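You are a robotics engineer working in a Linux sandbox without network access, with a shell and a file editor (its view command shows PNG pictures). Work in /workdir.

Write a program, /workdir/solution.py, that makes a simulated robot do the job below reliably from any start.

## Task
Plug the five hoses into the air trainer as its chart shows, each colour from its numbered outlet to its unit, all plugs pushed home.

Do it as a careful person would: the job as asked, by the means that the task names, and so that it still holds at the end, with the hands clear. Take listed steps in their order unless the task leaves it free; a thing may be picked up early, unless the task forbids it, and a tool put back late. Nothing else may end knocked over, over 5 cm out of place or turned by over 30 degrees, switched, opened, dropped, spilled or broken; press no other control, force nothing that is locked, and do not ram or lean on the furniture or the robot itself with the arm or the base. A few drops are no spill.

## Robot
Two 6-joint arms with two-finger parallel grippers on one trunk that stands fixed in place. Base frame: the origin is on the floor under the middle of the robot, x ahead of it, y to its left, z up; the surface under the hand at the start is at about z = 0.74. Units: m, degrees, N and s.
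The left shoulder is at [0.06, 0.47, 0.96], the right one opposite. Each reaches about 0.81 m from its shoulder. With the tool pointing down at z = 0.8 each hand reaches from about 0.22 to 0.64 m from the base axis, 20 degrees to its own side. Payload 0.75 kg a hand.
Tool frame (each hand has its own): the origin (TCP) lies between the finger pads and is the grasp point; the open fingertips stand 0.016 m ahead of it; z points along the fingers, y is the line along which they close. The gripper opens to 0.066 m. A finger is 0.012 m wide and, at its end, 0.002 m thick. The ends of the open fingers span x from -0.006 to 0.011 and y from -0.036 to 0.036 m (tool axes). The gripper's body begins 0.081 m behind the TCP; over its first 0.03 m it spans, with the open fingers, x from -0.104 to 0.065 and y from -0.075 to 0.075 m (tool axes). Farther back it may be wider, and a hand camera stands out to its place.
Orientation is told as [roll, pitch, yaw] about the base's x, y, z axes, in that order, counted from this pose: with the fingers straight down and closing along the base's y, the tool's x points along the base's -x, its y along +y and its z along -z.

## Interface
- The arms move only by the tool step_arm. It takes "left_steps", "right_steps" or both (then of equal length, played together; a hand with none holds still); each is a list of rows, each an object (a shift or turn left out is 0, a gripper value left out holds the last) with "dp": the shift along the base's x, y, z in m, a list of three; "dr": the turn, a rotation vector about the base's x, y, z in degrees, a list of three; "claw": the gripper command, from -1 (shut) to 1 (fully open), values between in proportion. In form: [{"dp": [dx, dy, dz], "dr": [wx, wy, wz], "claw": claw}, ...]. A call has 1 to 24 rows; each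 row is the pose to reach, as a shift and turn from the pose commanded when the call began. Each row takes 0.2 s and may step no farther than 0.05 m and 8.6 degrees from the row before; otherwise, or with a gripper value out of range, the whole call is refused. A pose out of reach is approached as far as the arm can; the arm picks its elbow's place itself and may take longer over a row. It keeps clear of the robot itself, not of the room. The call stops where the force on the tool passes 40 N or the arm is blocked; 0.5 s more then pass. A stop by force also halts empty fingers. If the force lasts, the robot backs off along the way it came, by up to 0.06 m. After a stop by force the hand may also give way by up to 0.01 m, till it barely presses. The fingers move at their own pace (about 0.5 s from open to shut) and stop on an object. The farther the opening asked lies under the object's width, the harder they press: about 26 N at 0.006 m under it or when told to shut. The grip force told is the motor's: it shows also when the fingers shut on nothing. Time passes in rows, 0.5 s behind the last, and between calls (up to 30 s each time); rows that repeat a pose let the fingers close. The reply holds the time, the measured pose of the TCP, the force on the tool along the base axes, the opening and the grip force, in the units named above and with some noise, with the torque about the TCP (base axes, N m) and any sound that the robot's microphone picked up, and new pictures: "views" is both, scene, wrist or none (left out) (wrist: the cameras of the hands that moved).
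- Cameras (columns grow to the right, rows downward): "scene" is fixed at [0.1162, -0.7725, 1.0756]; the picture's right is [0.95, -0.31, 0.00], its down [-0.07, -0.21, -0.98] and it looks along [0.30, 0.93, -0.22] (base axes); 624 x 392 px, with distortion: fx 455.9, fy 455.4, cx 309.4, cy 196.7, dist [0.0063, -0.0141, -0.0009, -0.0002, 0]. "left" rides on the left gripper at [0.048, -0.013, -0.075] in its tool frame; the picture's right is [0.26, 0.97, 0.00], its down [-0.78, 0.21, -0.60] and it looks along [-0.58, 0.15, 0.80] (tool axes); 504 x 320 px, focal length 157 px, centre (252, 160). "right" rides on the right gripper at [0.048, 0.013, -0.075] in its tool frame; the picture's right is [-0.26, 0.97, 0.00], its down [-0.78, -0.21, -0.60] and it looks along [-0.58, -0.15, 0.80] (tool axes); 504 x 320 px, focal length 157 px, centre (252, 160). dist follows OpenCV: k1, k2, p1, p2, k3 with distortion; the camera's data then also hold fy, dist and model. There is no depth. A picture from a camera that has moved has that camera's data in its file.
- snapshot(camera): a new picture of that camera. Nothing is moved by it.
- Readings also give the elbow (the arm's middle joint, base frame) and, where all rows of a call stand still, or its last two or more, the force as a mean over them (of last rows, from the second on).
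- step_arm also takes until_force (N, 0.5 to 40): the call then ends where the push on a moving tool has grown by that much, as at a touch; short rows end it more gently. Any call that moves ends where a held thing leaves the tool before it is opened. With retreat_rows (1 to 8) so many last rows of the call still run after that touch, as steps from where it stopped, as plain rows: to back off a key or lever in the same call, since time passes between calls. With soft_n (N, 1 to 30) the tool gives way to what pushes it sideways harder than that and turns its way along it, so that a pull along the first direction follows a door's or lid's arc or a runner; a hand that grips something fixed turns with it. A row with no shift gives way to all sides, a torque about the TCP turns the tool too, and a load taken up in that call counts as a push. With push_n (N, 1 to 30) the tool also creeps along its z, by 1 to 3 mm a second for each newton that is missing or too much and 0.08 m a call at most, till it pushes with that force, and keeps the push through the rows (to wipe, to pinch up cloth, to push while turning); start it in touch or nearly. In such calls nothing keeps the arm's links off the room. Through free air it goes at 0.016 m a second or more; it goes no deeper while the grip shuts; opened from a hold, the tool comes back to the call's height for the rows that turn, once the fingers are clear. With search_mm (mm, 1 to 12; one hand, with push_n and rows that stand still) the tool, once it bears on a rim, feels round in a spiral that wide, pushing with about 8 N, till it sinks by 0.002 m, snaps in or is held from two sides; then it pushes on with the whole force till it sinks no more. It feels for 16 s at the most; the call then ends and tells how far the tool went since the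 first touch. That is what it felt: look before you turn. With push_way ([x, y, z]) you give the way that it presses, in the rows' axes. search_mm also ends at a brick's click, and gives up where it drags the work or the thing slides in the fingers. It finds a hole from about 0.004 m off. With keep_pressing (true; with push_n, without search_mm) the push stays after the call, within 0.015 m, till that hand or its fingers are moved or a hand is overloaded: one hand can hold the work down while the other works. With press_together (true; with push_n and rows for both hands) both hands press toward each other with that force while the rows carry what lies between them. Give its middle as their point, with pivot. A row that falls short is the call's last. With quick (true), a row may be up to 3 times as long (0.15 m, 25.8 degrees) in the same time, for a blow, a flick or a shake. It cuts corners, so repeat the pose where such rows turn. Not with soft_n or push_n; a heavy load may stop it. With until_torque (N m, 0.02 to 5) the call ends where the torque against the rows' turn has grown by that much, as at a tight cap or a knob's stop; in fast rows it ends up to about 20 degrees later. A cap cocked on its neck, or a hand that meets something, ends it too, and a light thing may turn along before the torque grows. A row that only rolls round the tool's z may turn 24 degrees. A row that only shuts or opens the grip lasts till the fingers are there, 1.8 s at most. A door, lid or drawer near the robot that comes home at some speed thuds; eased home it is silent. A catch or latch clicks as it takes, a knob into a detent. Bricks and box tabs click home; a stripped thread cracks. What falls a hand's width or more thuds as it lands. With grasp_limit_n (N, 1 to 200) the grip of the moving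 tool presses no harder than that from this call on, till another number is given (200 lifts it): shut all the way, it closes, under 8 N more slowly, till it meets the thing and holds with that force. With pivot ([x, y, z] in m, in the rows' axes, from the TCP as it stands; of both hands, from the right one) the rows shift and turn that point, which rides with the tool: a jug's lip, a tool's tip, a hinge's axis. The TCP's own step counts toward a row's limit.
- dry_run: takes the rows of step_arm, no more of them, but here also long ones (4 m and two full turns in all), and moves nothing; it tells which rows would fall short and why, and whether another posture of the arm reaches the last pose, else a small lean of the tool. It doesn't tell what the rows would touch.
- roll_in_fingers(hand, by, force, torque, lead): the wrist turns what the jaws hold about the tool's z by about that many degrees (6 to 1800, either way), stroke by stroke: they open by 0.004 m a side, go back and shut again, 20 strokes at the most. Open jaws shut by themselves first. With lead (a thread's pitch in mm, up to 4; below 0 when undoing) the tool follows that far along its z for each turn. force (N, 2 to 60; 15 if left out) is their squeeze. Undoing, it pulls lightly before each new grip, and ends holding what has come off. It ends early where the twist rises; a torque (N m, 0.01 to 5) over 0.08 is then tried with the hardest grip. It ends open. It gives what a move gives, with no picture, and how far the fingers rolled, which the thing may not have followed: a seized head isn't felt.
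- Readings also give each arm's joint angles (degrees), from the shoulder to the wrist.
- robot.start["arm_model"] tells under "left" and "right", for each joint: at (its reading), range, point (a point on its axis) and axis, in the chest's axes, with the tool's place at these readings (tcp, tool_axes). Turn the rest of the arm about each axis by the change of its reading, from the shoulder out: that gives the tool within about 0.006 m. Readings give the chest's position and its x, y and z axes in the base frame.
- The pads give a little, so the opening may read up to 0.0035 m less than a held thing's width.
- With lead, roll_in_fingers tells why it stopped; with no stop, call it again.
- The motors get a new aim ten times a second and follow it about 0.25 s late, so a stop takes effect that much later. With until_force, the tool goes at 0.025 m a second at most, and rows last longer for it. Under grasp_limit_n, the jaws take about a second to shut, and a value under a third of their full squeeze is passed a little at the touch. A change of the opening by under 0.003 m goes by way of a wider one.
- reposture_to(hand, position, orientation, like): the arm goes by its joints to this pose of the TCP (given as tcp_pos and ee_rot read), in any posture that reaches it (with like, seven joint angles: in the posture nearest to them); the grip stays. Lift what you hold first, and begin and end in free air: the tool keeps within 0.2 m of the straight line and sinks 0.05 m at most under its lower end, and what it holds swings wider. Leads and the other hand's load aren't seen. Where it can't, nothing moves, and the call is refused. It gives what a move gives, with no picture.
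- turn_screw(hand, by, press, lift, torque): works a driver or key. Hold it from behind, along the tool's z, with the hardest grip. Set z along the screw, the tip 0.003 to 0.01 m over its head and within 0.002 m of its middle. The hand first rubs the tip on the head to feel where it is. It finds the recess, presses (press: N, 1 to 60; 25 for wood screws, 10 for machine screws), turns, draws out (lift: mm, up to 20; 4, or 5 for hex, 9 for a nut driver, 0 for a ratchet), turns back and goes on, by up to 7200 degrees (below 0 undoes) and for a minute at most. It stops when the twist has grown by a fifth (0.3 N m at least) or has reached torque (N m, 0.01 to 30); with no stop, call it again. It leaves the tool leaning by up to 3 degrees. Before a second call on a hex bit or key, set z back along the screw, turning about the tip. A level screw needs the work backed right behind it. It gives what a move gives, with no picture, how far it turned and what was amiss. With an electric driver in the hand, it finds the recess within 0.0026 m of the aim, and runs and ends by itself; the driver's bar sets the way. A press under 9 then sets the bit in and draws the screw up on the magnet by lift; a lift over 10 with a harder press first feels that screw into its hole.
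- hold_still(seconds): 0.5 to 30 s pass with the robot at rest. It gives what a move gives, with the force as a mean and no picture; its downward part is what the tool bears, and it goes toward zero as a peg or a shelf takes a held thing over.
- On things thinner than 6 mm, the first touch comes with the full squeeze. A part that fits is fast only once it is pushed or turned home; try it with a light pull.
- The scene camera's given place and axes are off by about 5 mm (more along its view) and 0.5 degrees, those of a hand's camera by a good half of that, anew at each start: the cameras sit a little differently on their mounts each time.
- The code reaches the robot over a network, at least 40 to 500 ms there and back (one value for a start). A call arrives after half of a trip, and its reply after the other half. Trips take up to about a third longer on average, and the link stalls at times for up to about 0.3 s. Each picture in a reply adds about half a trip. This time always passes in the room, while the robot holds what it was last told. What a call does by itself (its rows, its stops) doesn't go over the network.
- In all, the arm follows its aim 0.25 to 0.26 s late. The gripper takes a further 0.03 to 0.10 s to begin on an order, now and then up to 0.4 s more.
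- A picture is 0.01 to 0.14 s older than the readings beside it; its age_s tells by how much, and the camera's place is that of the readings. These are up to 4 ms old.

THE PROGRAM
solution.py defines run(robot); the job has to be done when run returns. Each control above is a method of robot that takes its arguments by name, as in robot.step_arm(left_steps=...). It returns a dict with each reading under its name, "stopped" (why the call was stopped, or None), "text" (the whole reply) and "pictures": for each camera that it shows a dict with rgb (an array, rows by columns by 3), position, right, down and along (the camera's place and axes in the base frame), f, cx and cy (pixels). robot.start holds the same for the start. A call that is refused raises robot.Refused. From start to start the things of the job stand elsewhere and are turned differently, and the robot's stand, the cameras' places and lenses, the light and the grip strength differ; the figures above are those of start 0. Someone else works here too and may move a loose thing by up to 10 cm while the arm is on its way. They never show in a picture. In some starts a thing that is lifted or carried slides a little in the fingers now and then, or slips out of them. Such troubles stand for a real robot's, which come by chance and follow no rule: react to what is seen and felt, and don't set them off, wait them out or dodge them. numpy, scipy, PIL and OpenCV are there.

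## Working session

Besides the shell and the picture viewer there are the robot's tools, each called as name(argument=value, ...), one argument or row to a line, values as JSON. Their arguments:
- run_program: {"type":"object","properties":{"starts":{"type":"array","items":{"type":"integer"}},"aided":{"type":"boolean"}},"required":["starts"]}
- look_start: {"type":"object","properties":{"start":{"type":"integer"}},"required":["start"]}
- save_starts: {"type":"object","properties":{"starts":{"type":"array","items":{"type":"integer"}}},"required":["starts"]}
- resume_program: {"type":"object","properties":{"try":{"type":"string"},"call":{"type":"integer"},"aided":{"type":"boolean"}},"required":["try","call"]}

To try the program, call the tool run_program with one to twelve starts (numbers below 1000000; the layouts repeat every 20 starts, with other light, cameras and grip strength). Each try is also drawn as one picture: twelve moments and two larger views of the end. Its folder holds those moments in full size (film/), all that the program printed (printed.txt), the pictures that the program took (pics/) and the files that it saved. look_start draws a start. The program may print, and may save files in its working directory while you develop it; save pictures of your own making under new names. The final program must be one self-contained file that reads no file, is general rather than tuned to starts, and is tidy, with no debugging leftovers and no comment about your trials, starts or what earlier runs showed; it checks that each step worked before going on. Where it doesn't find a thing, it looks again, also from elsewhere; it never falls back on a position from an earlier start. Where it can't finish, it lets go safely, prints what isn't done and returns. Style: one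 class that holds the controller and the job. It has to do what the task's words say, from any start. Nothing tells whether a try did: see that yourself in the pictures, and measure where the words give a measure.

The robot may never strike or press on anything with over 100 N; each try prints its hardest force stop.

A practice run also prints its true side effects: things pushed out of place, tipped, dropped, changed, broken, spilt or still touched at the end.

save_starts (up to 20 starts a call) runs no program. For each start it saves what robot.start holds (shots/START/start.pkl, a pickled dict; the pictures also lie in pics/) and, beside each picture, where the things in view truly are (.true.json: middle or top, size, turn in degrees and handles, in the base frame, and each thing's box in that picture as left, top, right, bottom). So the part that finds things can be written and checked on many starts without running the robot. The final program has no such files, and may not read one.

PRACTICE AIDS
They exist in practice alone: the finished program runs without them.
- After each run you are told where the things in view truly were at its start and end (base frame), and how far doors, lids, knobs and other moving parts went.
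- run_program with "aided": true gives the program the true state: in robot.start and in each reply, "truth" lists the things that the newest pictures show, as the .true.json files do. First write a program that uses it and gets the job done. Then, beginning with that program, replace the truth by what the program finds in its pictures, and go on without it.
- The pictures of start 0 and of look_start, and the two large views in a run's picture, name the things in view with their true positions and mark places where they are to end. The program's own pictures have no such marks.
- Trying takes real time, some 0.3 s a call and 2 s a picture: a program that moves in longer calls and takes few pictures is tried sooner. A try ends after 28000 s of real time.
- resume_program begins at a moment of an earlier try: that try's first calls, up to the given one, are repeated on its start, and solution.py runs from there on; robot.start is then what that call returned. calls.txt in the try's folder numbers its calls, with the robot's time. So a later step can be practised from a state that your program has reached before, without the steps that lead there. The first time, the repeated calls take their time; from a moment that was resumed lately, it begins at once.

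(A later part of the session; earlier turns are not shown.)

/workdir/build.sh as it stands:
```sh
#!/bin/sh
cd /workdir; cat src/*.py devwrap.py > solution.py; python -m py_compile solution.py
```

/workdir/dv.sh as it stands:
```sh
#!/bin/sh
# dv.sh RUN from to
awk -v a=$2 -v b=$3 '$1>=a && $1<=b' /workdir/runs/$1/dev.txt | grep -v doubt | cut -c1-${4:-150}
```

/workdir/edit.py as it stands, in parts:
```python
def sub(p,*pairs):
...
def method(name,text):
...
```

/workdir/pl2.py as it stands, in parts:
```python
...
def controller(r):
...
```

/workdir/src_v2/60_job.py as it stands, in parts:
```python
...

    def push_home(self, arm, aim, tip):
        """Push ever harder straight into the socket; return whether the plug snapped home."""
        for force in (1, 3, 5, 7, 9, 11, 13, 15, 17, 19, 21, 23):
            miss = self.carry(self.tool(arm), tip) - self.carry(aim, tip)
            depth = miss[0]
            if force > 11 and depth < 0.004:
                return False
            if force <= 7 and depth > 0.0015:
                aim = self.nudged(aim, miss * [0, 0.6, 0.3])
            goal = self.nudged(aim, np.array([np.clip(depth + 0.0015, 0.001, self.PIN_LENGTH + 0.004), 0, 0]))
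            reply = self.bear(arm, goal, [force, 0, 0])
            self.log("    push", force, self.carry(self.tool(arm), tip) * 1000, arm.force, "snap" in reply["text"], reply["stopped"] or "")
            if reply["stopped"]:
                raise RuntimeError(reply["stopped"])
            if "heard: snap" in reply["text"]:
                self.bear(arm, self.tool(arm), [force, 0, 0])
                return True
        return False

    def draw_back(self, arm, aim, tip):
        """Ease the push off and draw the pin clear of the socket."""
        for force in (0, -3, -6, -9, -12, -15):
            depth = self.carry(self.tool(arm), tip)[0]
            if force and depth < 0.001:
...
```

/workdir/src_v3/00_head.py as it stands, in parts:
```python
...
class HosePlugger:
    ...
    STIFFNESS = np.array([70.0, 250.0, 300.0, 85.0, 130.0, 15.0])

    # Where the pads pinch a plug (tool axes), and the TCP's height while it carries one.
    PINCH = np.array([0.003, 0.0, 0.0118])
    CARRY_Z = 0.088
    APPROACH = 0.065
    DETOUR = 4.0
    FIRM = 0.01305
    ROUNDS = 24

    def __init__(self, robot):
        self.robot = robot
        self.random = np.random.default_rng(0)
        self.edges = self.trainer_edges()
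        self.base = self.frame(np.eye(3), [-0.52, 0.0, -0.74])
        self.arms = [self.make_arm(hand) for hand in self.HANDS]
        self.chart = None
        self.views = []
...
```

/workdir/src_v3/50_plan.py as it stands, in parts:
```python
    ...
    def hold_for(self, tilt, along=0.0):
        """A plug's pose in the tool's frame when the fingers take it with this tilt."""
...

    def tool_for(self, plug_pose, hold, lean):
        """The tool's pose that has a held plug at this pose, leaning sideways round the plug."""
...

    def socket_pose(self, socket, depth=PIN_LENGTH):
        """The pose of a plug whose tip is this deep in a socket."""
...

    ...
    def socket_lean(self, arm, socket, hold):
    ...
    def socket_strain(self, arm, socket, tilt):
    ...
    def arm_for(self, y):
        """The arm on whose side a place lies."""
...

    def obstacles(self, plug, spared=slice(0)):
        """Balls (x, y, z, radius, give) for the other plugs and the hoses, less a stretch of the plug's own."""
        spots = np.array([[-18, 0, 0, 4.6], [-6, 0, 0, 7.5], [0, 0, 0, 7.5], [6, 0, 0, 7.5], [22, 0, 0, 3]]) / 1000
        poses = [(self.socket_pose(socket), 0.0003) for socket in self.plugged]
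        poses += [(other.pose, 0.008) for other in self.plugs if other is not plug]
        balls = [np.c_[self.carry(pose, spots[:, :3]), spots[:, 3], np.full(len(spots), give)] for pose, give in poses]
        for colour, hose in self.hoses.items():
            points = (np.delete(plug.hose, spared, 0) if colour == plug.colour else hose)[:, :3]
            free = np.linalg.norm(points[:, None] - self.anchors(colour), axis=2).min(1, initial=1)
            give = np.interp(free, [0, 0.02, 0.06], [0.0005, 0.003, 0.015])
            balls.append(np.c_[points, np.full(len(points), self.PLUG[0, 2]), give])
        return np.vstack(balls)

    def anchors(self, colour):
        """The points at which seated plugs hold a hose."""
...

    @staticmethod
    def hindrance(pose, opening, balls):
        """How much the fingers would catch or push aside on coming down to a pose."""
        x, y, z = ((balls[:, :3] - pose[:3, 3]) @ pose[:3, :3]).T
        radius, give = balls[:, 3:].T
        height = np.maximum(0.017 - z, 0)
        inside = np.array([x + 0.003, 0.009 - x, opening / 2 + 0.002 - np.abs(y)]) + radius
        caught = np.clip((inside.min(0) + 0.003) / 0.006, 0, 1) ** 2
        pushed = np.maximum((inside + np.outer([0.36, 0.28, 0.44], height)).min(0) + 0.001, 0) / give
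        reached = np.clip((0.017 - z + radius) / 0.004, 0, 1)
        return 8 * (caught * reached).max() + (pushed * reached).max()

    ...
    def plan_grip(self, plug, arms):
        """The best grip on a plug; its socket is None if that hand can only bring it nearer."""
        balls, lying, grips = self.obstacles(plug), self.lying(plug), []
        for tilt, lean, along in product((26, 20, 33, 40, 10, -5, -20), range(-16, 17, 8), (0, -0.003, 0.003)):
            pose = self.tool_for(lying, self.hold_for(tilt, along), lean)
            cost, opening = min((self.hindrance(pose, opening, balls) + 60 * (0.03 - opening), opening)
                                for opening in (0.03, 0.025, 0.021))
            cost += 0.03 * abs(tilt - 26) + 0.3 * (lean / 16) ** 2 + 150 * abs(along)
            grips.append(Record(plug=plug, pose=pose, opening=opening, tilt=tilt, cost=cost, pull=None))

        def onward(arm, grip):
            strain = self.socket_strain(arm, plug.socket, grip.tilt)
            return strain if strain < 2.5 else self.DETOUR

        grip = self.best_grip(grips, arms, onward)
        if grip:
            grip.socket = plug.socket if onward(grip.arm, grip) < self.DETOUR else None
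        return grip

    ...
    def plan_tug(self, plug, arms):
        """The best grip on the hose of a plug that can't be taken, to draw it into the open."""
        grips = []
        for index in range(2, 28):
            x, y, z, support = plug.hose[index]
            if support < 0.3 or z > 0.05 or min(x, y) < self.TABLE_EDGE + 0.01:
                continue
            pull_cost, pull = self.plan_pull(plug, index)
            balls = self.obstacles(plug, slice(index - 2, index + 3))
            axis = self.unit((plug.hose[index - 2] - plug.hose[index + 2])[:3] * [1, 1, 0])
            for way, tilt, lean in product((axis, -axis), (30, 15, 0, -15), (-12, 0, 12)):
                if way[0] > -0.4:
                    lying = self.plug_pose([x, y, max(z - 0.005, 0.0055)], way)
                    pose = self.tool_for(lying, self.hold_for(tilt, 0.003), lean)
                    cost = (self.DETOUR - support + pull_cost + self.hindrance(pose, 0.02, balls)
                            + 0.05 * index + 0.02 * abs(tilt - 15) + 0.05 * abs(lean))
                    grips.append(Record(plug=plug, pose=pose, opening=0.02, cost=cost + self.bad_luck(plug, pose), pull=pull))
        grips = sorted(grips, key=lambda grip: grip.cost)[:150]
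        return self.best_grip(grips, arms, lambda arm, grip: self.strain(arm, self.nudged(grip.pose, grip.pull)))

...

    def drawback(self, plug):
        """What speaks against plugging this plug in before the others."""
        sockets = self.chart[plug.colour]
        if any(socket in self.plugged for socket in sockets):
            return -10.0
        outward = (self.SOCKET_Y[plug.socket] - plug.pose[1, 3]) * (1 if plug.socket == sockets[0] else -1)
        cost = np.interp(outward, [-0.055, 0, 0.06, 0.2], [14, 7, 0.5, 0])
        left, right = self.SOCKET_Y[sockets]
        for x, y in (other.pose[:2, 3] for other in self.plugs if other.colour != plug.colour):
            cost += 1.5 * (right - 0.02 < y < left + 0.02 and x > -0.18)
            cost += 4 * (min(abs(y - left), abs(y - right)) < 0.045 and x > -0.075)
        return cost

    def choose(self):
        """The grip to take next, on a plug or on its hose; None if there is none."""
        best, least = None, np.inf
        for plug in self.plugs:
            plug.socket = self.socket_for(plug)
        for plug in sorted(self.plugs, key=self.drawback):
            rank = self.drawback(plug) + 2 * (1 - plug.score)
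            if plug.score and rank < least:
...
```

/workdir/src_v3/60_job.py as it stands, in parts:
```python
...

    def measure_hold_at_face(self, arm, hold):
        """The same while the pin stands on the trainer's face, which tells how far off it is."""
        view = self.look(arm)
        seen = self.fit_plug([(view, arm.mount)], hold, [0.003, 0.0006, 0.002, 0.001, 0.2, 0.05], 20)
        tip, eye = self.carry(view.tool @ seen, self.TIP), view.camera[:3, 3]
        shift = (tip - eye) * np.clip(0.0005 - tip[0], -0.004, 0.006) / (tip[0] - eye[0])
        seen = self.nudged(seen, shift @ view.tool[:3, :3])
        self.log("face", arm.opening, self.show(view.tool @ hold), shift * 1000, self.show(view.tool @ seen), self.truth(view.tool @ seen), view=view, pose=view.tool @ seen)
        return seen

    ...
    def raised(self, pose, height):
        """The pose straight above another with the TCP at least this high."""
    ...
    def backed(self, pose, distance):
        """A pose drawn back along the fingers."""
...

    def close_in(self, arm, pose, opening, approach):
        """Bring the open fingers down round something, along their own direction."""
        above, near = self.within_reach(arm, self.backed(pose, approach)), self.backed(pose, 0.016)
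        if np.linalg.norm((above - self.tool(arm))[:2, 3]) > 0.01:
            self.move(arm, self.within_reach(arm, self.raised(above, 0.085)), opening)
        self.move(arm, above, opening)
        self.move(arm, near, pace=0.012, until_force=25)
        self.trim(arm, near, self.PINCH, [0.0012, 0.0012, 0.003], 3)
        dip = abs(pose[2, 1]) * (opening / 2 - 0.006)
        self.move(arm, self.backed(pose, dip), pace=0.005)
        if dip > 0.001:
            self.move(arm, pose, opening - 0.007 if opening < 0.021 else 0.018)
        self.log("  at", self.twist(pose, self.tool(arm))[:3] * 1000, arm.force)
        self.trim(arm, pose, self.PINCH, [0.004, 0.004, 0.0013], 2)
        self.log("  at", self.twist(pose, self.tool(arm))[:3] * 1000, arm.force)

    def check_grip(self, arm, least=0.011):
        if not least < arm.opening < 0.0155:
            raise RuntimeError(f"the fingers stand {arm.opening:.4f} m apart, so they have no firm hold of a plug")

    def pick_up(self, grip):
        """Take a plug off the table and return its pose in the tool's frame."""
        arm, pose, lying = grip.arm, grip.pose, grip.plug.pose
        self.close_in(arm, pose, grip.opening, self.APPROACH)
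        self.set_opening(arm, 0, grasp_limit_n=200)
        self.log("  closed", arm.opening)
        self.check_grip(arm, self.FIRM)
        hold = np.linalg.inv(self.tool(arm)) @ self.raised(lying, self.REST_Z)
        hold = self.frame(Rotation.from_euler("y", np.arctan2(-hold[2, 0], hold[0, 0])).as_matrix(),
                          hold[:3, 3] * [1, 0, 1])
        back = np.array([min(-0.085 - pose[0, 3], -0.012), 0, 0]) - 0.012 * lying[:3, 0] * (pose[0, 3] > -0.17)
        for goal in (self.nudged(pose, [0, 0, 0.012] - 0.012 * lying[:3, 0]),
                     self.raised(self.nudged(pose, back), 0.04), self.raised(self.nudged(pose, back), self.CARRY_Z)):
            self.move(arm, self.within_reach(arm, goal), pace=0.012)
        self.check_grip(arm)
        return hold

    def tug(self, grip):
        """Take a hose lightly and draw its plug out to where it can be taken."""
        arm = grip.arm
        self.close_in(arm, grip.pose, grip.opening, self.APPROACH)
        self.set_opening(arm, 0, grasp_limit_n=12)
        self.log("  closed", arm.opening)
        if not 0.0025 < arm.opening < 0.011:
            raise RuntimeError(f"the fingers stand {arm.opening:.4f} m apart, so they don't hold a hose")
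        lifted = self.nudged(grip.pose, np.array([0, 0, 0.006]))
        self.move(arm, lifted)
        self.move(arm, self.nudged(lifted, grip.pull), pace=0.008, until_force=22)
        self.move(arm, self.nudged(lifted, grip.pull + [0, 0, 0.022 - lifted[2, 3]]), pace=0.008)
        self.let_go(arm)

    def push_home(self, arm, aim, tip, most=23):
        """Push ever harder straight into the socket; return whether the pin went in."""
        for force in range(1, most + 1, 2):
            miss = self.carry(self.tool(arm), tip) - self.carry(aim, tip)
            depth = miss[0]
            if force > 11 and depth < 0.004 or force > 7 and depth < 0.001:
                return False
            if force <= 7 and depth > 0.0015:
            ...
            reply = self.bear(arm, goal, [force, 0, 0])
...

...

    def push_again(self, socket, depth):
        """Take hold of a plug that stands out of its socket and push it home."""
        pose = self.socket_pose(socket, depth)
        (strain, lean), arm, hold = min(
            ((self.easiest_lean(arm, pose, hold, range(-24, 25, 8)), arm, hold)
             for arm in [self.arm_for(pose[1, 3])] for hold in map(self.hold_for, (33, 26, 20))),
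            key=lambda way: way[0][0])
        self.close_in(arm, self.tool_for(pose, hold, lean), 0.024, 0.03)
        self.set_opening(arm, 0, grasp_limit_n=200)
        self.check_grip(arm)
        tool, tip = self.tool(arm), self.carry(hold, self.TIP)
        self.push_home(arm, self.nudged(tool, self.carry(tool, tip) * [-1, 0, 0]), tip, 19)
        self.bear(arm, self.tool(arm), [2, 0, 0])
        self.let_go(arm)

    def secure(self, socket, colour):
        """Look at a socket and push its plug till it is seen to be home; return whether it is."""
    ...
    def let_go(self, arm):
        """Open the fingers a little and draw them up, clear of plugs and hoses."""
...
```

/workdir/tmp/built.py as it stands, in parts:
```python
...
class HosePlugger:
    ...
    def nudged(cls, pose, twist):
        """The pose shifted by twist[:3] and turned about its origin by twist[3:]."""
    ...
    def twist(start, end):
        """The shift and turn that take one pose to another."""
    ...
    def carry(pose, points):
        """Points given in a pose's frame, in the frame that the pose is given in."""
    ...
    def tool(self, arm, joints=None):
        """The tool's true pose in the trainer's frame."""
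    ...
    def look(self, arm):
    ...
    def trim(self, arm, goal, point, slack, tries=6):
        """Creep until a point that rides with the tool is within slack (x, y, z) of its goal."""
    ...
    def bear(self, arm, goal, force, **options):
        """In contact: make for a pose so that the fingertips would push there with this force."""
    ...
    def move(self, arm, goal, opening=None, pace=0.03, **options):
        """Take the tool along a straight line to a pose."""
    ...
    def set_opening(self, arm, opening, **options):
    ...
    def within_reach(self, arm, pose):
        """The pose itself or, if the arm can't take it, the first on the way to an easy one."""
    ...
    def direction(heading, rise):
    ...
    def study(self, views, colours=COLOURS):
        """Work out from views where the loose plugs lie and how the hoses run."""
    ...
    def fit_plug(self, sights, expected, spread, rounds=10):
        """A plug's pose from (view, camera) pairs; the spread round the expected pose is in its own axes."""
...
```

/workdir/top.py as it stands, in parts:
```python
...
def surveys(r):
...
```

```bash
cd /workdir; cat > seat2.py <<'E'
import re,glob,sys,numpy as np
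D={}
for f in glob.glob('/workdir/runs/'+sys.argv[1]+'*/dev.txt'):
    for l in open(f):
        m=re.match(r'(\d+) seat (\d) (\w+) ([\d.]+) \((\S+) .*true\((\S+)',l)
        if m: D.setdefault((m[3],round(float(m[6]))),[]).append((float(m[5]),float(m[4])))
for k in sorted(D): A=np.array(D[k]);print(k,len(A),np.percentile(A[:,0],[0,10,50,90,100]).round(1),'like',A[:,1].min(),np.median(A[:,1]))
E
python seat2.py 019; grep -A24 "PUSH AGAIN" runs/019_start12/dev.txt | cut -c1-120 | head -18; sh dv.sh 019_start6 364 439 120| grep -v again; sh dv.sh 019_start5 425 466 120; sh dv.sh 019_start2 625 660 120
```

```text
('black', -13) 2 [-12.8 -12.8 -12.8 -12.7 -12.7] like 0.54 0.5700000000000001
('black', -12) 32 [-13.1 -12.9 -12.4 -12.2 -12.1] like 0.49 0.585
('blue', -16) 1 [-16.7 -16.7 -16.7 -16.7 -16.7] like 0.72 0.72
('blue', -13) 1 [-12.6 -12.6 -12.6 -12.6 -12.6] like 0.69 0.69
('blue', -12) 31 [-12.9 -12.8 -12.5 -12.2 -12.1] like 0.51 0.68
('green', -13) 5 [-13.7 -13.6 -13.1 -12.5 -12.3] like 0.5 0.61
('green', -12) 31 [-13.2 -12.8 -12.3 -12.1 -11.9] like 0.47 0.67
('red', -12) 32 [-12.4 -12.1 -11.8 -10.8 -10.2] like 0.32 0.655
('yellow', -15) 1 [-15.4 -15.4 -15.4 -15.4 -15.4] like 0.73 0.73
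('yellow', -12) 32 [-12.9 -12.2 -11.8 -11.5 -11.1] like 0.46 0.705
482 PUSH AGAIN 0 0.012790147224942225
488   at [-1.    1.01  0.38] [-3.1  1.2  2.1]
488   at [-1.    1.01  0.38] [-3.1  1.2  2.1]
490     push 1 [ 12.14 303.42  48.32] [-7.88  2.36  3.63] 0.0135 False 
491     push 3 [ 12.18 303.37  48.23] [-10.84   3.44   5.68] 0.0135 False 
492     push 5 [ 12.39 303.4   48.1 ] [-14.78   2.87   5.93] 0.0135 False 
493     push 7 [ 12.51 303.34  48.1 ] [-18.96   3.33   5.57] 0.0135 False 
494     push 9 [ 12.57 303.3   48.08] [-20.73   2.79   7.85] 0.0135 False 
495     push 11 [ 12.59 303.35  48.09] [-22.04   3.28   8.16] 0.0135 False 
496     push 13 [ 12.59 303.1   48.23] [-22.81   3.71   8.89] 0.0135 False 
497     push 15 [ 12.69 303.06  48.18] [-24.75   3.95   8.86] 0.0135 False 
498     push 17 [ 12.67 303.16  48.13] [-23.76  -0.37   6.16] 0.0135 False 
499     push 19 [ 12.82 303.18  48.2 ] [-30.6    2.28   6.77] 0.0135 False 
505 seat 0 green 0.79 (-12.8 302.3 48.0 h1 p0) true(-12.0 303.0 48.0 h1 p1)
521 survey {7: 'black', 9: 'black', 8: 'yellow', 4: 'yellow', 6: 'blue', 2: 'blue', 3: 'green', 0: 'green'} 2
521   red 5 (-83.4 278.3 7.5 h-7 p-0) score 0.74 drawback 0.0 left t26 o0.030 s5 cost 0.8
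521 TAKE red 5 5 left
524 again (-83.0 278.4 7.6 h-8 p1) 0.81
366 refined (-160.8 -47.1 7.6 h66 p3) true(-160.8 -46.8 7.9 h66 p0)
366   grip 26 0.03 4 cost 0.3 [-160.07  -53.65   18.83]
371   at [ 4.66 -3.48  1.91] [ -9.8 -15.4  20.2]
373   at [ 5.25 -2.89  1.8 ] [ -2.6 -13.   21.6]
374   closed 0.0136
382 hold 0.0136 (-37.5 37.5 49.2 h0 p0) (-39.1 37.4 48.7 h-1 p3) true(-33.0 37.1 49.9 h1 p-1)
389   aimed 0 [-5.69  3.14 -1.02] [-2.1  4.7 -3. ]
390     push 1 [-5.6  38.65 46.93] [-13.95  -4.97   3.38] 0.0136 False 
391     push 3 [-5.53 38.84 46.58] [-18.91  -6.59   3.78] 0.0136 False 
392     push 5 [-5.26 39.09 46.04] [-21.47  -5.68   4.74] 0.0136 False 
393     push 7 [-5.3  39.1  46.09] [-17.28  -0.38  -0.87] 0.0136 False 
395 face 0.0136 (-31.7 39.7 47.0 h-0 p-1) [ 6.   -0.92 -4.08] (-26.7 38.3 42.3 h-1 p3) true(-26.0 40.0 47.9 h4 p-5)
404   aimed 0 [-0.17 -1.13  0.32] [ 0.9  1.4 -4.9]
405     push 1 [-0.35 34.85 48.55] [-8.93 -7.17 -1.18] 0.0136 False 
406     push 3 [-0.09 34.64 48.32] [-9.33 -5.31 -2.03] 0.0136 False 
407     push 5 [ 0.22 34.4  47.83] [-11.75  -6.9   -2.5 ] 0.0136 False 
408     push 7 [ 0.96 34.3  47.44] [-12.24  -5.14  -2.79] 0.0136 False 
410 face 0.0136 (-22.6 33.6 48.1 h-0 p-0) [-2.07  0.3   1.58] (-25.5 34.1 49.3 h1 p-1) true(-22.0 35.0 52.0 h8 p-10)
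421   aimed 0 [-1.51 -0.45 -1.  ] [-3.8 -6.2  2. ]
422     push 1 [-0.   35.66 46.63] [-7.24 -6.68  4.38] 0.0136 False 
423     push 3 [ 0.64 35.38 46.66] [-7.33 -6.32  4.21] 0.0136 False 
424     push 5 [ 1.68 35.29 46.51] [-8.65 -4.9   3.81] 0.0136 False 
425     push 7 [ 3.6  35.19 46.27] [-11.02  -5.49   3.12] 0.0136 False 
426     push 9 [ 3.77 35.2  45.9 ] [-15.47  -8.15   5.2 ] 0.0136 False 
427     push 11 [ 4.26 34.96 46.19] [-8.63  1.57  1.55] 0.0136 False 
428     push 13 [ 4.46 34.77 46.18] [-16.72  -6.1   -2.96] 0.0136 False 
429     push 15 [ 4.66 35.22 45.86] [-16.13  -3.83   1.96] 0.0136 False 
430     push 17 [ 5.51 34.78 45.71] [-20.71  -6.29   1.47] 0.0136 False 
431     push 19 [ 5.9  34.64 45.6 ] [-19.39  -2.8   -0.71] 0.0136 False 
432     push 21 [ 6.2  34.69 45.5 ] [-23.03  -4.53   0.43] 0.0136 False 
433     push 23 [ 6.75 34.29 45.46] [-26.64  -5.85  -0.9 ] 0.0136 False 
439 seat 4 yellow 0.73 (-15.4 35.3 48.0 h2 p-0) true(-15.0 34.9 48.0 h2 p0)
439 PUSH AGAIN 4 0.01056860365743553
443 survey {7: 'black', 9: 'black', 8: 'yellow', 4: 'yellow', 6: 'blue', 2: 'blue', 3: 'green'} 3
443   green 0 (-112.2 204.1 8.0 h44 p-2) score 0.63 drawback -10.0 left t33 o0.030 s0 cost 0.3
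443 TAKE green 0 0 left
447 again (-112.2 203.6 10.5 h45 p-4) 0.80
447 refined (-113.4 203.1 8.2 h45 p-2) true(-113.4 203.6 8.1 h44 p0)
447   grip 33 0.03 0 cost 0.6 [-118.17  198.36   19.15]
450   at [0.4  0.26 0.42] [ 0.2 -0.7  1.1]
450   at [0.4  0.26 0.42] [ 0.2 -0.7  1.1]
451   closed 0.0134
458 hold 0.0134 (-36.4 302.3 48.1 h-0 p0) (-37.6 302.4 47.7 h-2 p4) true(-35.0 303.1 46.9 h-1 p6)
462   aimed 8 [-1.65 -0.16 -0.09] [-1.4  0.7  1.6]
463     push 1 [ -1.09 302.38  47.3 ] [-8.98  2.12  6.02] 0.0134 False 
464     push 3 [ -0.89 302.16  47.46] [-9.91  1.7   5.97] 0.0134 False 
465     push 5 [ -0.59 302.13  47.56] [-11.77   1.49   6.07] 0.0134 False 
466     push 7 [  2.07 302.05  48.47] [-5.84 -0.78 -0.48] 0.0134 False 
626 face 0.0136 (-22.1 -71.9 48.4 h1 p0) [-4.    0.47  2.16] (-24.3 -71.6 49.3 h1 p0) true(-22.0 -72.0 48.0 h0 p0)
631   aimed 0 [-2.47 -0.41 -0.21] [-2.  -2.7  1.3]
632     push 1 [ -1.54 -70.52  47.8 ] [-7.78 -5.59  2.78] 0.0136 False 
633     push 3 [ -1.19 -70.25  47.74] [-12.61  -6.46   4.95] 0.0136 False 
634     push 5 [ -0.89 -70.35  47.88] [-8.09 -1.93  2.65] 0.0136 False 
635     push 7 [ -0.3  -70.28  48.28] [-8.77 -1.16  1.27] 0.0136 False 
637 face 0.0136 (-24.8 -70.8 49.2 h-0 p-0) [-4.    0.55  2.21] (-24.6 -70.8 49.3 h-1 p-0) true(-23.0 -71.0 48.0 h-2 p-1)
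646   aimed 0 [-2.05  0.24 -0.46] [-3.1 -3.6  1.1]
647     push 1 [ -1.1  -70.84  48.08] [-6.53 -3.92  4.29] 0.0136 False 
648     push 3 [ -0.97 -70.8   48.16] [-9.4  -4.44  4.31] 0.0136 False 
649     push 5 [ -0.66 -70.83  48.37] [-11.48  -5.27   4.19] 0.0136 False 
650     push 7 [ -0.19 -70.71  47.75] [-9.26 -1.08  5.07] 0.0136 False 
652 face 0.0136 (-26.2 -70.8 48.0 h-0 p-0) [-3.52  0.46  1.9 ] (-25.5 -71.1 47.7 h-0 p2) true(-24.0 -71.0 46.9 h-1 p1)
655 lay (-100.0 -73.2 7.5 h20 p0) 0
```

```bash
cd /workdir; sh dv.sh 019_start5 467 500 120 | head -20; sh dv.sh 019_start2 600 625 120 | tail -10; cat > push1.py <<'E'
import re,glob,sys,numpy as np
np.set_printoptions(precision=1,suppress=True,linewidth=200)
S=[];f=lambda s:[float(x) for x in re.findall(r'-?\d+\.\d*',s)]
for fn in sum((glob.glob('/workdir/runs/'+a+'*/dev.txt') for a in sys.argv[1:]),[]):
    cur=None
    for l in open(fn):
        if ' aimed ' in l: cur=dict(n=fn.split('/')[-2]+':'+l.split()[0],d=[],F=[],snap=False,aim=f(l)[:3]);S.append(cur)
        elif 'PUSH AGAIN' in l: cur=None
        elif ' push ' in l:
            if cur is None:
                if 'True' in l: print('re-snap',fn,l[:40])
                continue
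            cur['d'].append(f(l)[0]);cur['F'].append(f(l)[3]);cur['snap']|='True' in l
D=np.array([(s['d']+[np.nan]*12)[:12] for s in S if s['snap']]);print(len(D),len(S));print(np.nanpercentile(D[:,:9],[0,5,50,95],axis=0));print(np.nanpercentile(D[:,:9]-D[:,:1],[0,5,50],axis=0))
print('aim',np.percentile([s['aim'] for s in S],[5,25,50,75,95],axis=0).T)
for s in S:
    if not s['snap']: print(s['n'],s['aim'],np.array(s['d']))
E
python push1.py 019 017
```

```text
467     push 9 [  4.99 302.05  48.6 ] [-7.39 -0.81 -0.72] 0.0134 False 
468     push 11 [  7.3  302.05  48.57] [-12.15   0.14   0.55] 0.0134 False 
469     push 13 [  8.31 302.12  48.48] [-16.08   1.26   2.59] 0.0134 False 
470     push 15 [ 11.63 302.05  48.67] [-12.97  -0.67  -0.96] 0.0134 True 
477 not located
479 seat 0 green 0.79 (-11.9 302.1 48.0 h2 p0) true(-12.0 301.9 48.0 h2 p0)
495 survey {7: 'black', 9: 'black', 8: 'yellow', 4: 'yellow', 6: 'blue', 2: 'blue', 3: 'green', 0: 'green'} 2
495   red 5 (-111.2 275.1 7.7 h-7 p1) score 0.88 drawback 0.0 left t26 o0.030 s5 cost 0.2
495 TAKE red 5 5 left
498 again (-109.7 275.5 7.7 h-8 p1) 0.90
498 refined (-112.1 275.3 6.7 h-6 p-0) true(-113.0 275.2 7.0 h-7 p0)
498   grip 26 0.03 5 cost 0.2 [-117.7   274.22   19.32]
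608   at [-1.32  2.21  1.38] [-16.7 -10.4  25.4]
609   closed 0.0133
616 hold 0.0136 (-35.7 -70.5 48.8 h-0 p0) (-32.8 -70.4 49.1 h1 p0) true(-33.0 -70.0 49.0 h1 p0)
618   aimed 0 [-1.51 -0.11 -0.34] [-2.8 -3.1  0.9]
619     push 1 [  0.8  -72.66  48.21] [-3.89 -3.    0.21] 0.0136 False 
620     push 3 [  1.09 -72.41  48.2 ] [-4.98 -2.04  0.21] 0.0136 False 
621     push 5 [  1.26 -72.38  48.02] [-5.37 -0.89 -0.35] 0.0136 False 
622     push 7 [  1.73 -71.87  48.11] [-6.04  0.64 -1.95] 0.0136 False 
623     push 9 [  1.93 -71.81  47.91] [-9.6  -1.38 -1.88] 0.0136 False 
624     push 11 [  3.85 -71.41  48.56] [-7.7   1.04 -3.25] 0.0136 False 
re-snap /workdir/runs/019_start6/dev.txt 455     push 11 [12.54 35.35 47.11] [-11
re-snap /workdir/runs/019_start7/dev.txt 262     push 11 [ 14.31 -35.71  48.28] [
153 170
[[-2.1 -1.7 -0.6  1.5  2.7  6.3  7.1  7.8 10.1]
 [-0.4  0.2  1.   2.9  5.7  7.7  8.8 10.  11.8]
 [ 1.3  2.7  4.4  7.   8.8 10.  11.7 13.1 13.7]
 [ 2.3  4.7  7.6  9.5 10.9 13.2 14.8 15.2 15.3]]
[[ 0.  -0.1 -0.1  0.5  1.8  6.1  6.8  8.  10.1]
 [ 0.   0.1  0.6  2.7  5.4  7.1  8.2  9.5 11.1]
 [ 0.   1.4  3.2  5.8  7.6  8.7 10.5 12.1 12.9]]
aim [[-3.1 -2.4 -2.  -1.7 -1.1]
 [-1.2 -0.4  0.   0.3  0.9]
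 [-1.  -0.3 -0.1  0.2  0.7]]
019_start2:182 [-1.49, 0.12, 0.62] [1.1 1.5 1.2 1.6 1.6 1.6]
019_start2:618 [-1.51, -0.11, -0.34] [0.8 1.1 1.3 1.7 1.9 3.9]
019_start2:631 [-2.47, -0.41, -0.21] [-1.5 -1.2 -0.9 -0.3]
019_start2:646 [-2.05, 0.24, -0.46] [-1.1 -1.  -0.7 -0.2]
019_start6:389 [-5.69, 3.14, -1.02] [-5.6 -5.5 -5.3 -5.3]
019_start6:404 [-0.17, -1.13, 0.32] [-0.3 -0.1  0.2  1. ]
019_start6:421 [-1.51, -0.45, -1.0] [-0.   0.6  1.7  3.6  3.8  4.3  4.5  4.7  5.5  5.9  6.2  6.8]
019_start6:658 [-4.08, -3.15, 0.23] [-4.1 -3.9 -3.8 -3.7]
019_start7:229 [-1.69, 0.11, 0.36] [ 0.5  1.   2.9  6.5  8.4 11.2 16.8 23.4 24.  24.1 24.2 24.3]
017_start10:190 [-1.78, -0.58, 0.12] [0.9 1.  1.2 1.1 0.9 1.1]
017_start0:549 [-1.93, 0.25, -0.57] [1.1 1.4 1.6 1.6 1.8 2.1]
017_start0:561 [-2.19, -0.16, 0.18] [ 1.1  2.5  4.7  8.1  9.2 22.9]
017_start4:59 [-2.21, -0.17, -0.66] [-2.5 -2.  -1.8 -1.3 -0.2  0.6]
017_start4:76 [-0.66, 1.49, 1.1] [-0.5 -0.5  0.   0.2  0.4  0.5]
017_start11:426 [-9.22, -11.82, -0.98] [-3.2 -2.7 -2.9 -0.1  0.6  0.5]
017_start11:443 [-3.96, -3.55, 1.28] [-7.8]
017_start3:270 [-2.33, 0.1, -0.36] [-1.5 -0.4  0.9  1.9  3.7  4.5  4.7  5.4  5.9  6.6]
```

```bash
cd /workdir; cat > tmp/e.py <<'E'
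import sys;sys.path.insert(0,'/workdir')
from edit import *
method('close_in','''
    def off_table(self, pose, opening):
        """A pose drawn back just so far that the fingertips clear the table."""
        corners = list(product((-0.006, 0.011), (-opening / 2 - 0.002, opening / 2 + 0.002), [0.016]))
        return self.backed(pose, min(self.carry(pose, corners)[:, 2].min() + 0.0003, 0) / pose[2, 2])

    def close_in(self, arm, pose, opening, narrow, approach=APPROACH):
        """Bring the open fingers down round something, along their own direction."""
        above, near = self.within_reach(arm, self.backed(pose, approach)), self.backed(pose, 0.016)
        if np.linalg.norm((above - self.tool(arm))[:2, 3]) > 0.01:
            self.move(arm, self.within_reach(arm, self.raised(above, 0.085)), opening)
        self.move(arm, above, opening)
        self.move(arm, near, pace=0.012, until_force=self.BUMP)
        self.trim(arm, near, self.PINCH, [0.0012, 0.0012, 0.003], 3)
        goal = self.off_table(pose, narrow)
        self.move(arm, self.backed(self.off_table(pose, opening), 0.001), pace=0.004)
        self.move(arm, goal, narrow, pace=0.001)
        self.log("  at", self.twist(goal, self.tool(arm))[:3] * 1000, arm.force)
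        for _ in range(2):
            if arm.force[2] < 8:
                self.trim(arm, goal, self.PINCH, [0.004, 0.004, 0.0012], 1)
        if arm.force[2] > 8:
            self.bear(arm, self.tool(arm), [0, 0, -1])
        self.log("  at", self.twist(goal, self.tool(arm))[:3] * 1000, arm.force)
        if (self.tool(arm) - goal)[2, 3] > 0.003:
            raise RuntimeError("something lies under the fingertips")

    def shut(self, arm, squeeze=200):
        """Shut the fingers; a stop halts them halfway, so they are then told once more."""
        if self.set_opening(arm, 0, grasp_limit_n=squeeze)["stopped"]:
            self.set_opening(arm, 0)
''')
method('check_grip','''
    @staticmethod
    def check_grip(arm, least=0.011, most=0.0155):
        if not least < arm.opening < most:
            raise RuntimeError(f"the fingers stand {arm.opening:.4f} m apart and have no proper hold")
''')
method('push_home','''
    def push_home(self, arm, aim, tip):
        """Push ever harder straight into the socket; return whether the pin went in."""
        depths = [-0.002]
        for force in range(1, 24, 2):
            goal = self.nudged(aim, np.array([np.clip(depths[-1] + 0.0015, 0.001, self.PIN_LENGTH + 0.004), 0, 0]))
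            reply = self.bear(arm, goal, [force, 0, 0])
            self.log("    push", force, self.carry(self.tool(arm), tip) * 1000, arm.force, arm.opening, "snap" in reply["text"], reply["stopped"] or "")
            self.check_grip(arm)
            miss = self.carry(self.tool(arm), tip) - self.carry(aim, tip)
            depths.append(miss[0])
            progress = depths[-1] - depths[1]
            if reply["stopped"] or arm.opening < self.FIRM - 0.0003 or miss[0] > self.PIN_LENGTH + 0.004:
                return progress > 0.004
            if "heard: snap" in reply["text"]:
                self.bear(arm, self.nudged(self.tool(arm), np.array([0.0005, 0, 0])), [force + 1, 0, 0])
                return True
            if force >= 11 and progress < 0.002 or force >= 15 and progress < 0.005:
                return False
            if force <= 5 and miss[0] > 0.0015:
                aim = self.nudged(aim, miss * [0, 0.6, 0.3])
        return True
''')
method('measure_hold_at_face','''
    def measure_hold_at_face(self, arm, hold):
        """The same while the pin stands on the trainer's face, which tells how far ahead it is."""
        view = self.look(arm)
        hold = self.nudged(hold, (0.0008 - self.carry(view.tool @ hold, self.TIP)[0]) * hold[:3, 0])
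        seen = self.fit_plug([(view, arm.mount)], hold, [0.0003, 0.0006, 0.002, 0.001, 0.2, 0.05], 20)
        self.log("face", arm.opening, self.show(view.tool @ hold), self.show(view.tool @ seen), self.truth(view.tool @ seen), view=view, pose=view.tool @ seen)
        return seen
''')
method('push_again','''
    def push_again(self, socket, depth):
        """Take hold of a plug that stands out of its socket and push it home."""
        pose, arm = self.socket_pose(socket, depth), self.arm_for(self.SOCKET_Y[socket])
        hold = self.hold_for(min((26, 33, 20), key=lambda tilt: self.socket_strain(arm, socket, tilt)))
        self.close_in(arm, self.tool_for(pose, hold, self.socket_lean(arm, socket, hold)[1]), 0.024, 0.02, 0.03)
        self.shut(arm)
        self.check_grip(arm)
        for force in range(5, 20, 2):
            reply = self.bear(arm, self.nudged(self.tool(arm), np.array([0.0005, 0, 0])), [force, 0, 0])
            self.log("    repush", force, self.tool(arm)[:3, 3] * 1000, arm.force, arm.opening, "snap" in reply["text"], reply["stopped"] or "")
            if reply["stopped"] or "heard: snap" in reply["text"] or force > 13 and arm.force[0] < -20:
                break
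        self.bear(arm, self.tool(arm), [2, 0, 0])
        self.let_go(arm)
''')
sub('src/60_job.py','''        self.close_in(arm, pose, grip.opening, self.APPROACH)
        self.set_opening(arm, 0, grasp_limit_n=200)
        self.log("  closed", arm.opening)
        self.check_grip(arm, self.FIRM)
''','''        self.close_in(arm, pose, grip.opening, 0.018)
        self.shut(arm)
        self.log("  closed", arm.opening)
        self.check_grip(arm, self.FIRM, 0.0142)
''','''            self.move(arm, self.within_reach(arm, goal), pace=0.012)
        self.check_grip(arm)
''','''            self.move(arm, self.within_reach(arm, goal), pace=0.012, until_force=self.BUMP)
        self.check_grip(arm)
''','''        self.close_in(arm, grip.pose, grip.opening, self.APPROACH)
        self.set_opening(arm, 0, grasp_limit_n=12)
        self.log("  closed", arm.opening)
        if not 0.0025 < arm.opening < 0.011:
            raise RuntimeError(f"the fingers stand {arm.opening:.4f} m apart, so they don't hold a hose")
''','''        self.close_in(arm, grip.pose, grip.opening, 0.013)
        self.shut(arm, 12)
        self.log("  closed", arm.opening)
        self.check_grip(arm, 0.0025, 0.011)
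''','pace=0.008, until_force=22','pace=0.008, until_force=self.BUMP')
sub('src/00_head.py','    ROUNDS = 24\n','    BUMP = 25\n    ROUNDS = 36\n')
method('obstacles','''
    def plug_balls(self, pose, give):
        """Balls (x, y, z, radius and how far they may be pushed) that stand for a plug."""
        spots = np.array([[-18, 0, 0, 4.6], [-6, 0, 0, 7.5], [0, 0, 0, 7.5], [6, 0, 0, 7.5], [22, 0, 0, 3]]) / 1000
        return np.c_[self.carry(pose, spots[:, :3]), spots[:, 3], np.full(len(spots), give)]

    def obstacles(self, plug, spared=slice(0)):
        """Balls for the other plugs and for the hoses, less a stretch of the plug's own."""
        balls = [self.plug_balls(self.socket_pose(socket), 0.0003) for socket in self.plugged]
        balls += [self.plug_balls(other.pose, 0.008) for other in self.plugs if other is not plug]
        for colour, hose in self.hoses.items():
            points = (np.delete(plug.hose, spared, 0) if colour == plug.colour else hose)[:, :3]
            free = np.linalg.norm(points[:, None] - self.anchors(colour), axis=2).min(1, initial=1)
            give = np.interp(free, [0, 0.02, 0.06], [0.0005, 0.003, 0.015])
            balls.append(np.c_[points, np.full(len(points), self.PLUG[0, 2]), give])
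        return np.vstack(balls)
''')
method('drawback','''
    def drawback(self, plug):
        """What speaks against plugging this plug in before the others.

        A hose that is begun is finished at once. It is begun with the end that tows the other one
        out into the open, and so that it neither sweeps through loose plugs nor comes to lie over them.
        """
        sockets = self.chart[plug.colour]
        if any(socket in self.plugged for socket in sockets):
            return -12.0
        outward, goal = 1 if plug.socket == sockets[0] else -1, self.SOCKET_Y[plug.socket]
        cost = np.interp(outward * (goal - plug.pose[1, 3]), [-0.055, 0, 0.06, 0.2], [14, 7, 0.5, 0])
        covered = [*self.SOCKET_Y[sockets], goal + 0.03 * outward, plug.pose[1, 3]]
        for x, y in (other.pose[:2, 3] for other in self.plugs if other.colour != plug.colour):
            cost += np.interp(min(y - min(covered), max(covered) - y), [-0.03, 0.03], [0, 2])
            cost += 2 * (outward * plug.twin[1, 3] < outward * y < outward * goal - 0.08)
            cost += (np.interp(np.abs(y - self.SOCKET_Y[sockets]).min(), [0.03, 0.05], [4, 0])
                     * np.interp(x, [-0.09, -0.05], [0, 1]))
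        return cost
''')
sub('src/50_plan.py','return 8 * (caught','return 11 * (caught','range(-16, 17, 8), (0, -0.003','range(-14, 15, 7), (0, -0.003','0.3 * (lean / 16) ** 2 + 150','1.5 * (lean / 14) ** 2 + 150',
'(30, 15, 0, -15), (-12, 0, 12)','(30, 15, 0, -15), (-8, 0, 8)','0.05 * abs(lean))','0.15 * abs(lean))','max(z - 0.005, 0.0055)','max(z - 0.005, 0.0045)')
E
python tmp/e.py; ./build.sh; cat > pl4.py <<'E'
"order the planner would take from the first survey (no physics)"
from pl2 import *
for d in sys.argv[1:]:
    r=Run(d);s=controller(r);s.study([r.view(i) for i in surveys(r)[0]]);out=[]
    while s.plugs:
        g=s.choose()
        if not g: out.append('None');break
        c=g.plug.colour;out.append('%s%d%s(%.0f+%.0f)'%(c,g.plug.socket,'T' if g.pull is not None else 'r' if g.socket is None else '',s.drawback(g.plug),g.cost));s.plugs=[p for p in s.plugs if p.colour!=c];del s.hoses[c];s.plugged.update({k:c for k in s.chart[c]})
    print(d,' '.join(out))
E
python pl4.py 019_start{2,5,6,7,9,12,13,14} > tmp/a.txt 2>&1 & sleep 2; python pl4.py 017_start{0,1,3,4,8,10,11,19}; wait; cat tmp/a.txt
```

```text
017_start0 black7(2+0) green0(7+0) blue2(3+0) yellow8(0+0) red5(0+0)
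017_start1 yellow8(2+1) blue6(1+0) green3(0+0) red5(0+3) black9(5+1)
017_start3 yellow4(3+0) blue6(1+0) black7(0+1) green3(3+0) red5r(0+4)
017_start4 black7(3+0) yellow8(2+0) blue6(3+0) green3(4+0) red5(0+1)
017_start8 black9(5+0) yellow8(2+0) blue6(1+0) red5(8+0) green3(0+1)
017_start10 blue2(4+0) yellow4(4+0) black7(0+0) green0(5+2) red5T(0+5)
017_start11 black7(2+1) yellow8(0+0) green3(5+0) blue6(0+0) red5(0+0)
017_start19 black7(1+1) yellow8(1+0) blue6(1+1) green3(3+1) red5(0+0)
019_start2 blue2(3+0) green3(1+0) red5(1+0) yellow4(2+0) black7(0+1)
019_start5 yellow8(2+0) black7(0+1) blue6(2+0) green3(2+0) red5(0+0)
019_start6 black7(2+1) yellow8(3+0) blue6(2+0) green3(1+0) red5r(0+4)
019_start7 black7(3+0) blue6(4+0) green3(7+1) red5T(1+4) yellow4T(1+9)
019_start9 yellow4(4+0) black7(0+0) blue6(4+0) green3(2+0) red5(0+0)
019_start12 black7(2+1) yellow8(1+0) blue6(1+0) green3(4+0) red5(0+0)
019_start13 black7(4+0) yellow8(4+1) blue6(4+0) green3(5+0) red5(0+0)
019_start14 black9(1+1) yellow8(2+0) blue6(3+0) green3(6+0) red5(0+1)
```

```bash
cd /workdir && ls && ./build.sh && wc -l solution.py src/*.py
```

```text
__pycache__
ba.py
base.py
build.sh
calls.py
ch1.py
col.py
col2.py
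col3.py
cov.py
cov2.py
det1.py
det2.py
dev.py
devwrap.py
dv.sh
edit.py
err.py
exp1.py
exp2.py
fing.py
fing2.py
fr.py
gs2.py
gstat.py
hold1.py
hold2.py
hold3.py
kin.py
loc1.py
o2.py
ortho.py
par.sh
pic.py
pics
pl1.py
pl2.py
pl3.py
pl4.py
push1.py
reach.py
runs
seat1.py
seat2.py
sfm.py
shots
showheld.py
sm.sh
solution.py
src
src_v1
src_v2
src_v3
start0
stiff.py
stops.py
tmp
top.py
tr1.py
util.py
  1586 solution.py
   102 src/00_head.py
   123 src/10_geom.py
   151 src/20_loc.py
    96 src/25_gp.py
   100 src/30_move.py
   118 src/35_start.py
    47 src/40_see.py
   118 src/42_trace.py
    52 src/45_plugfit.py
   256 src/50_plan.py
   369 src/60_job.py
  3118 total
```

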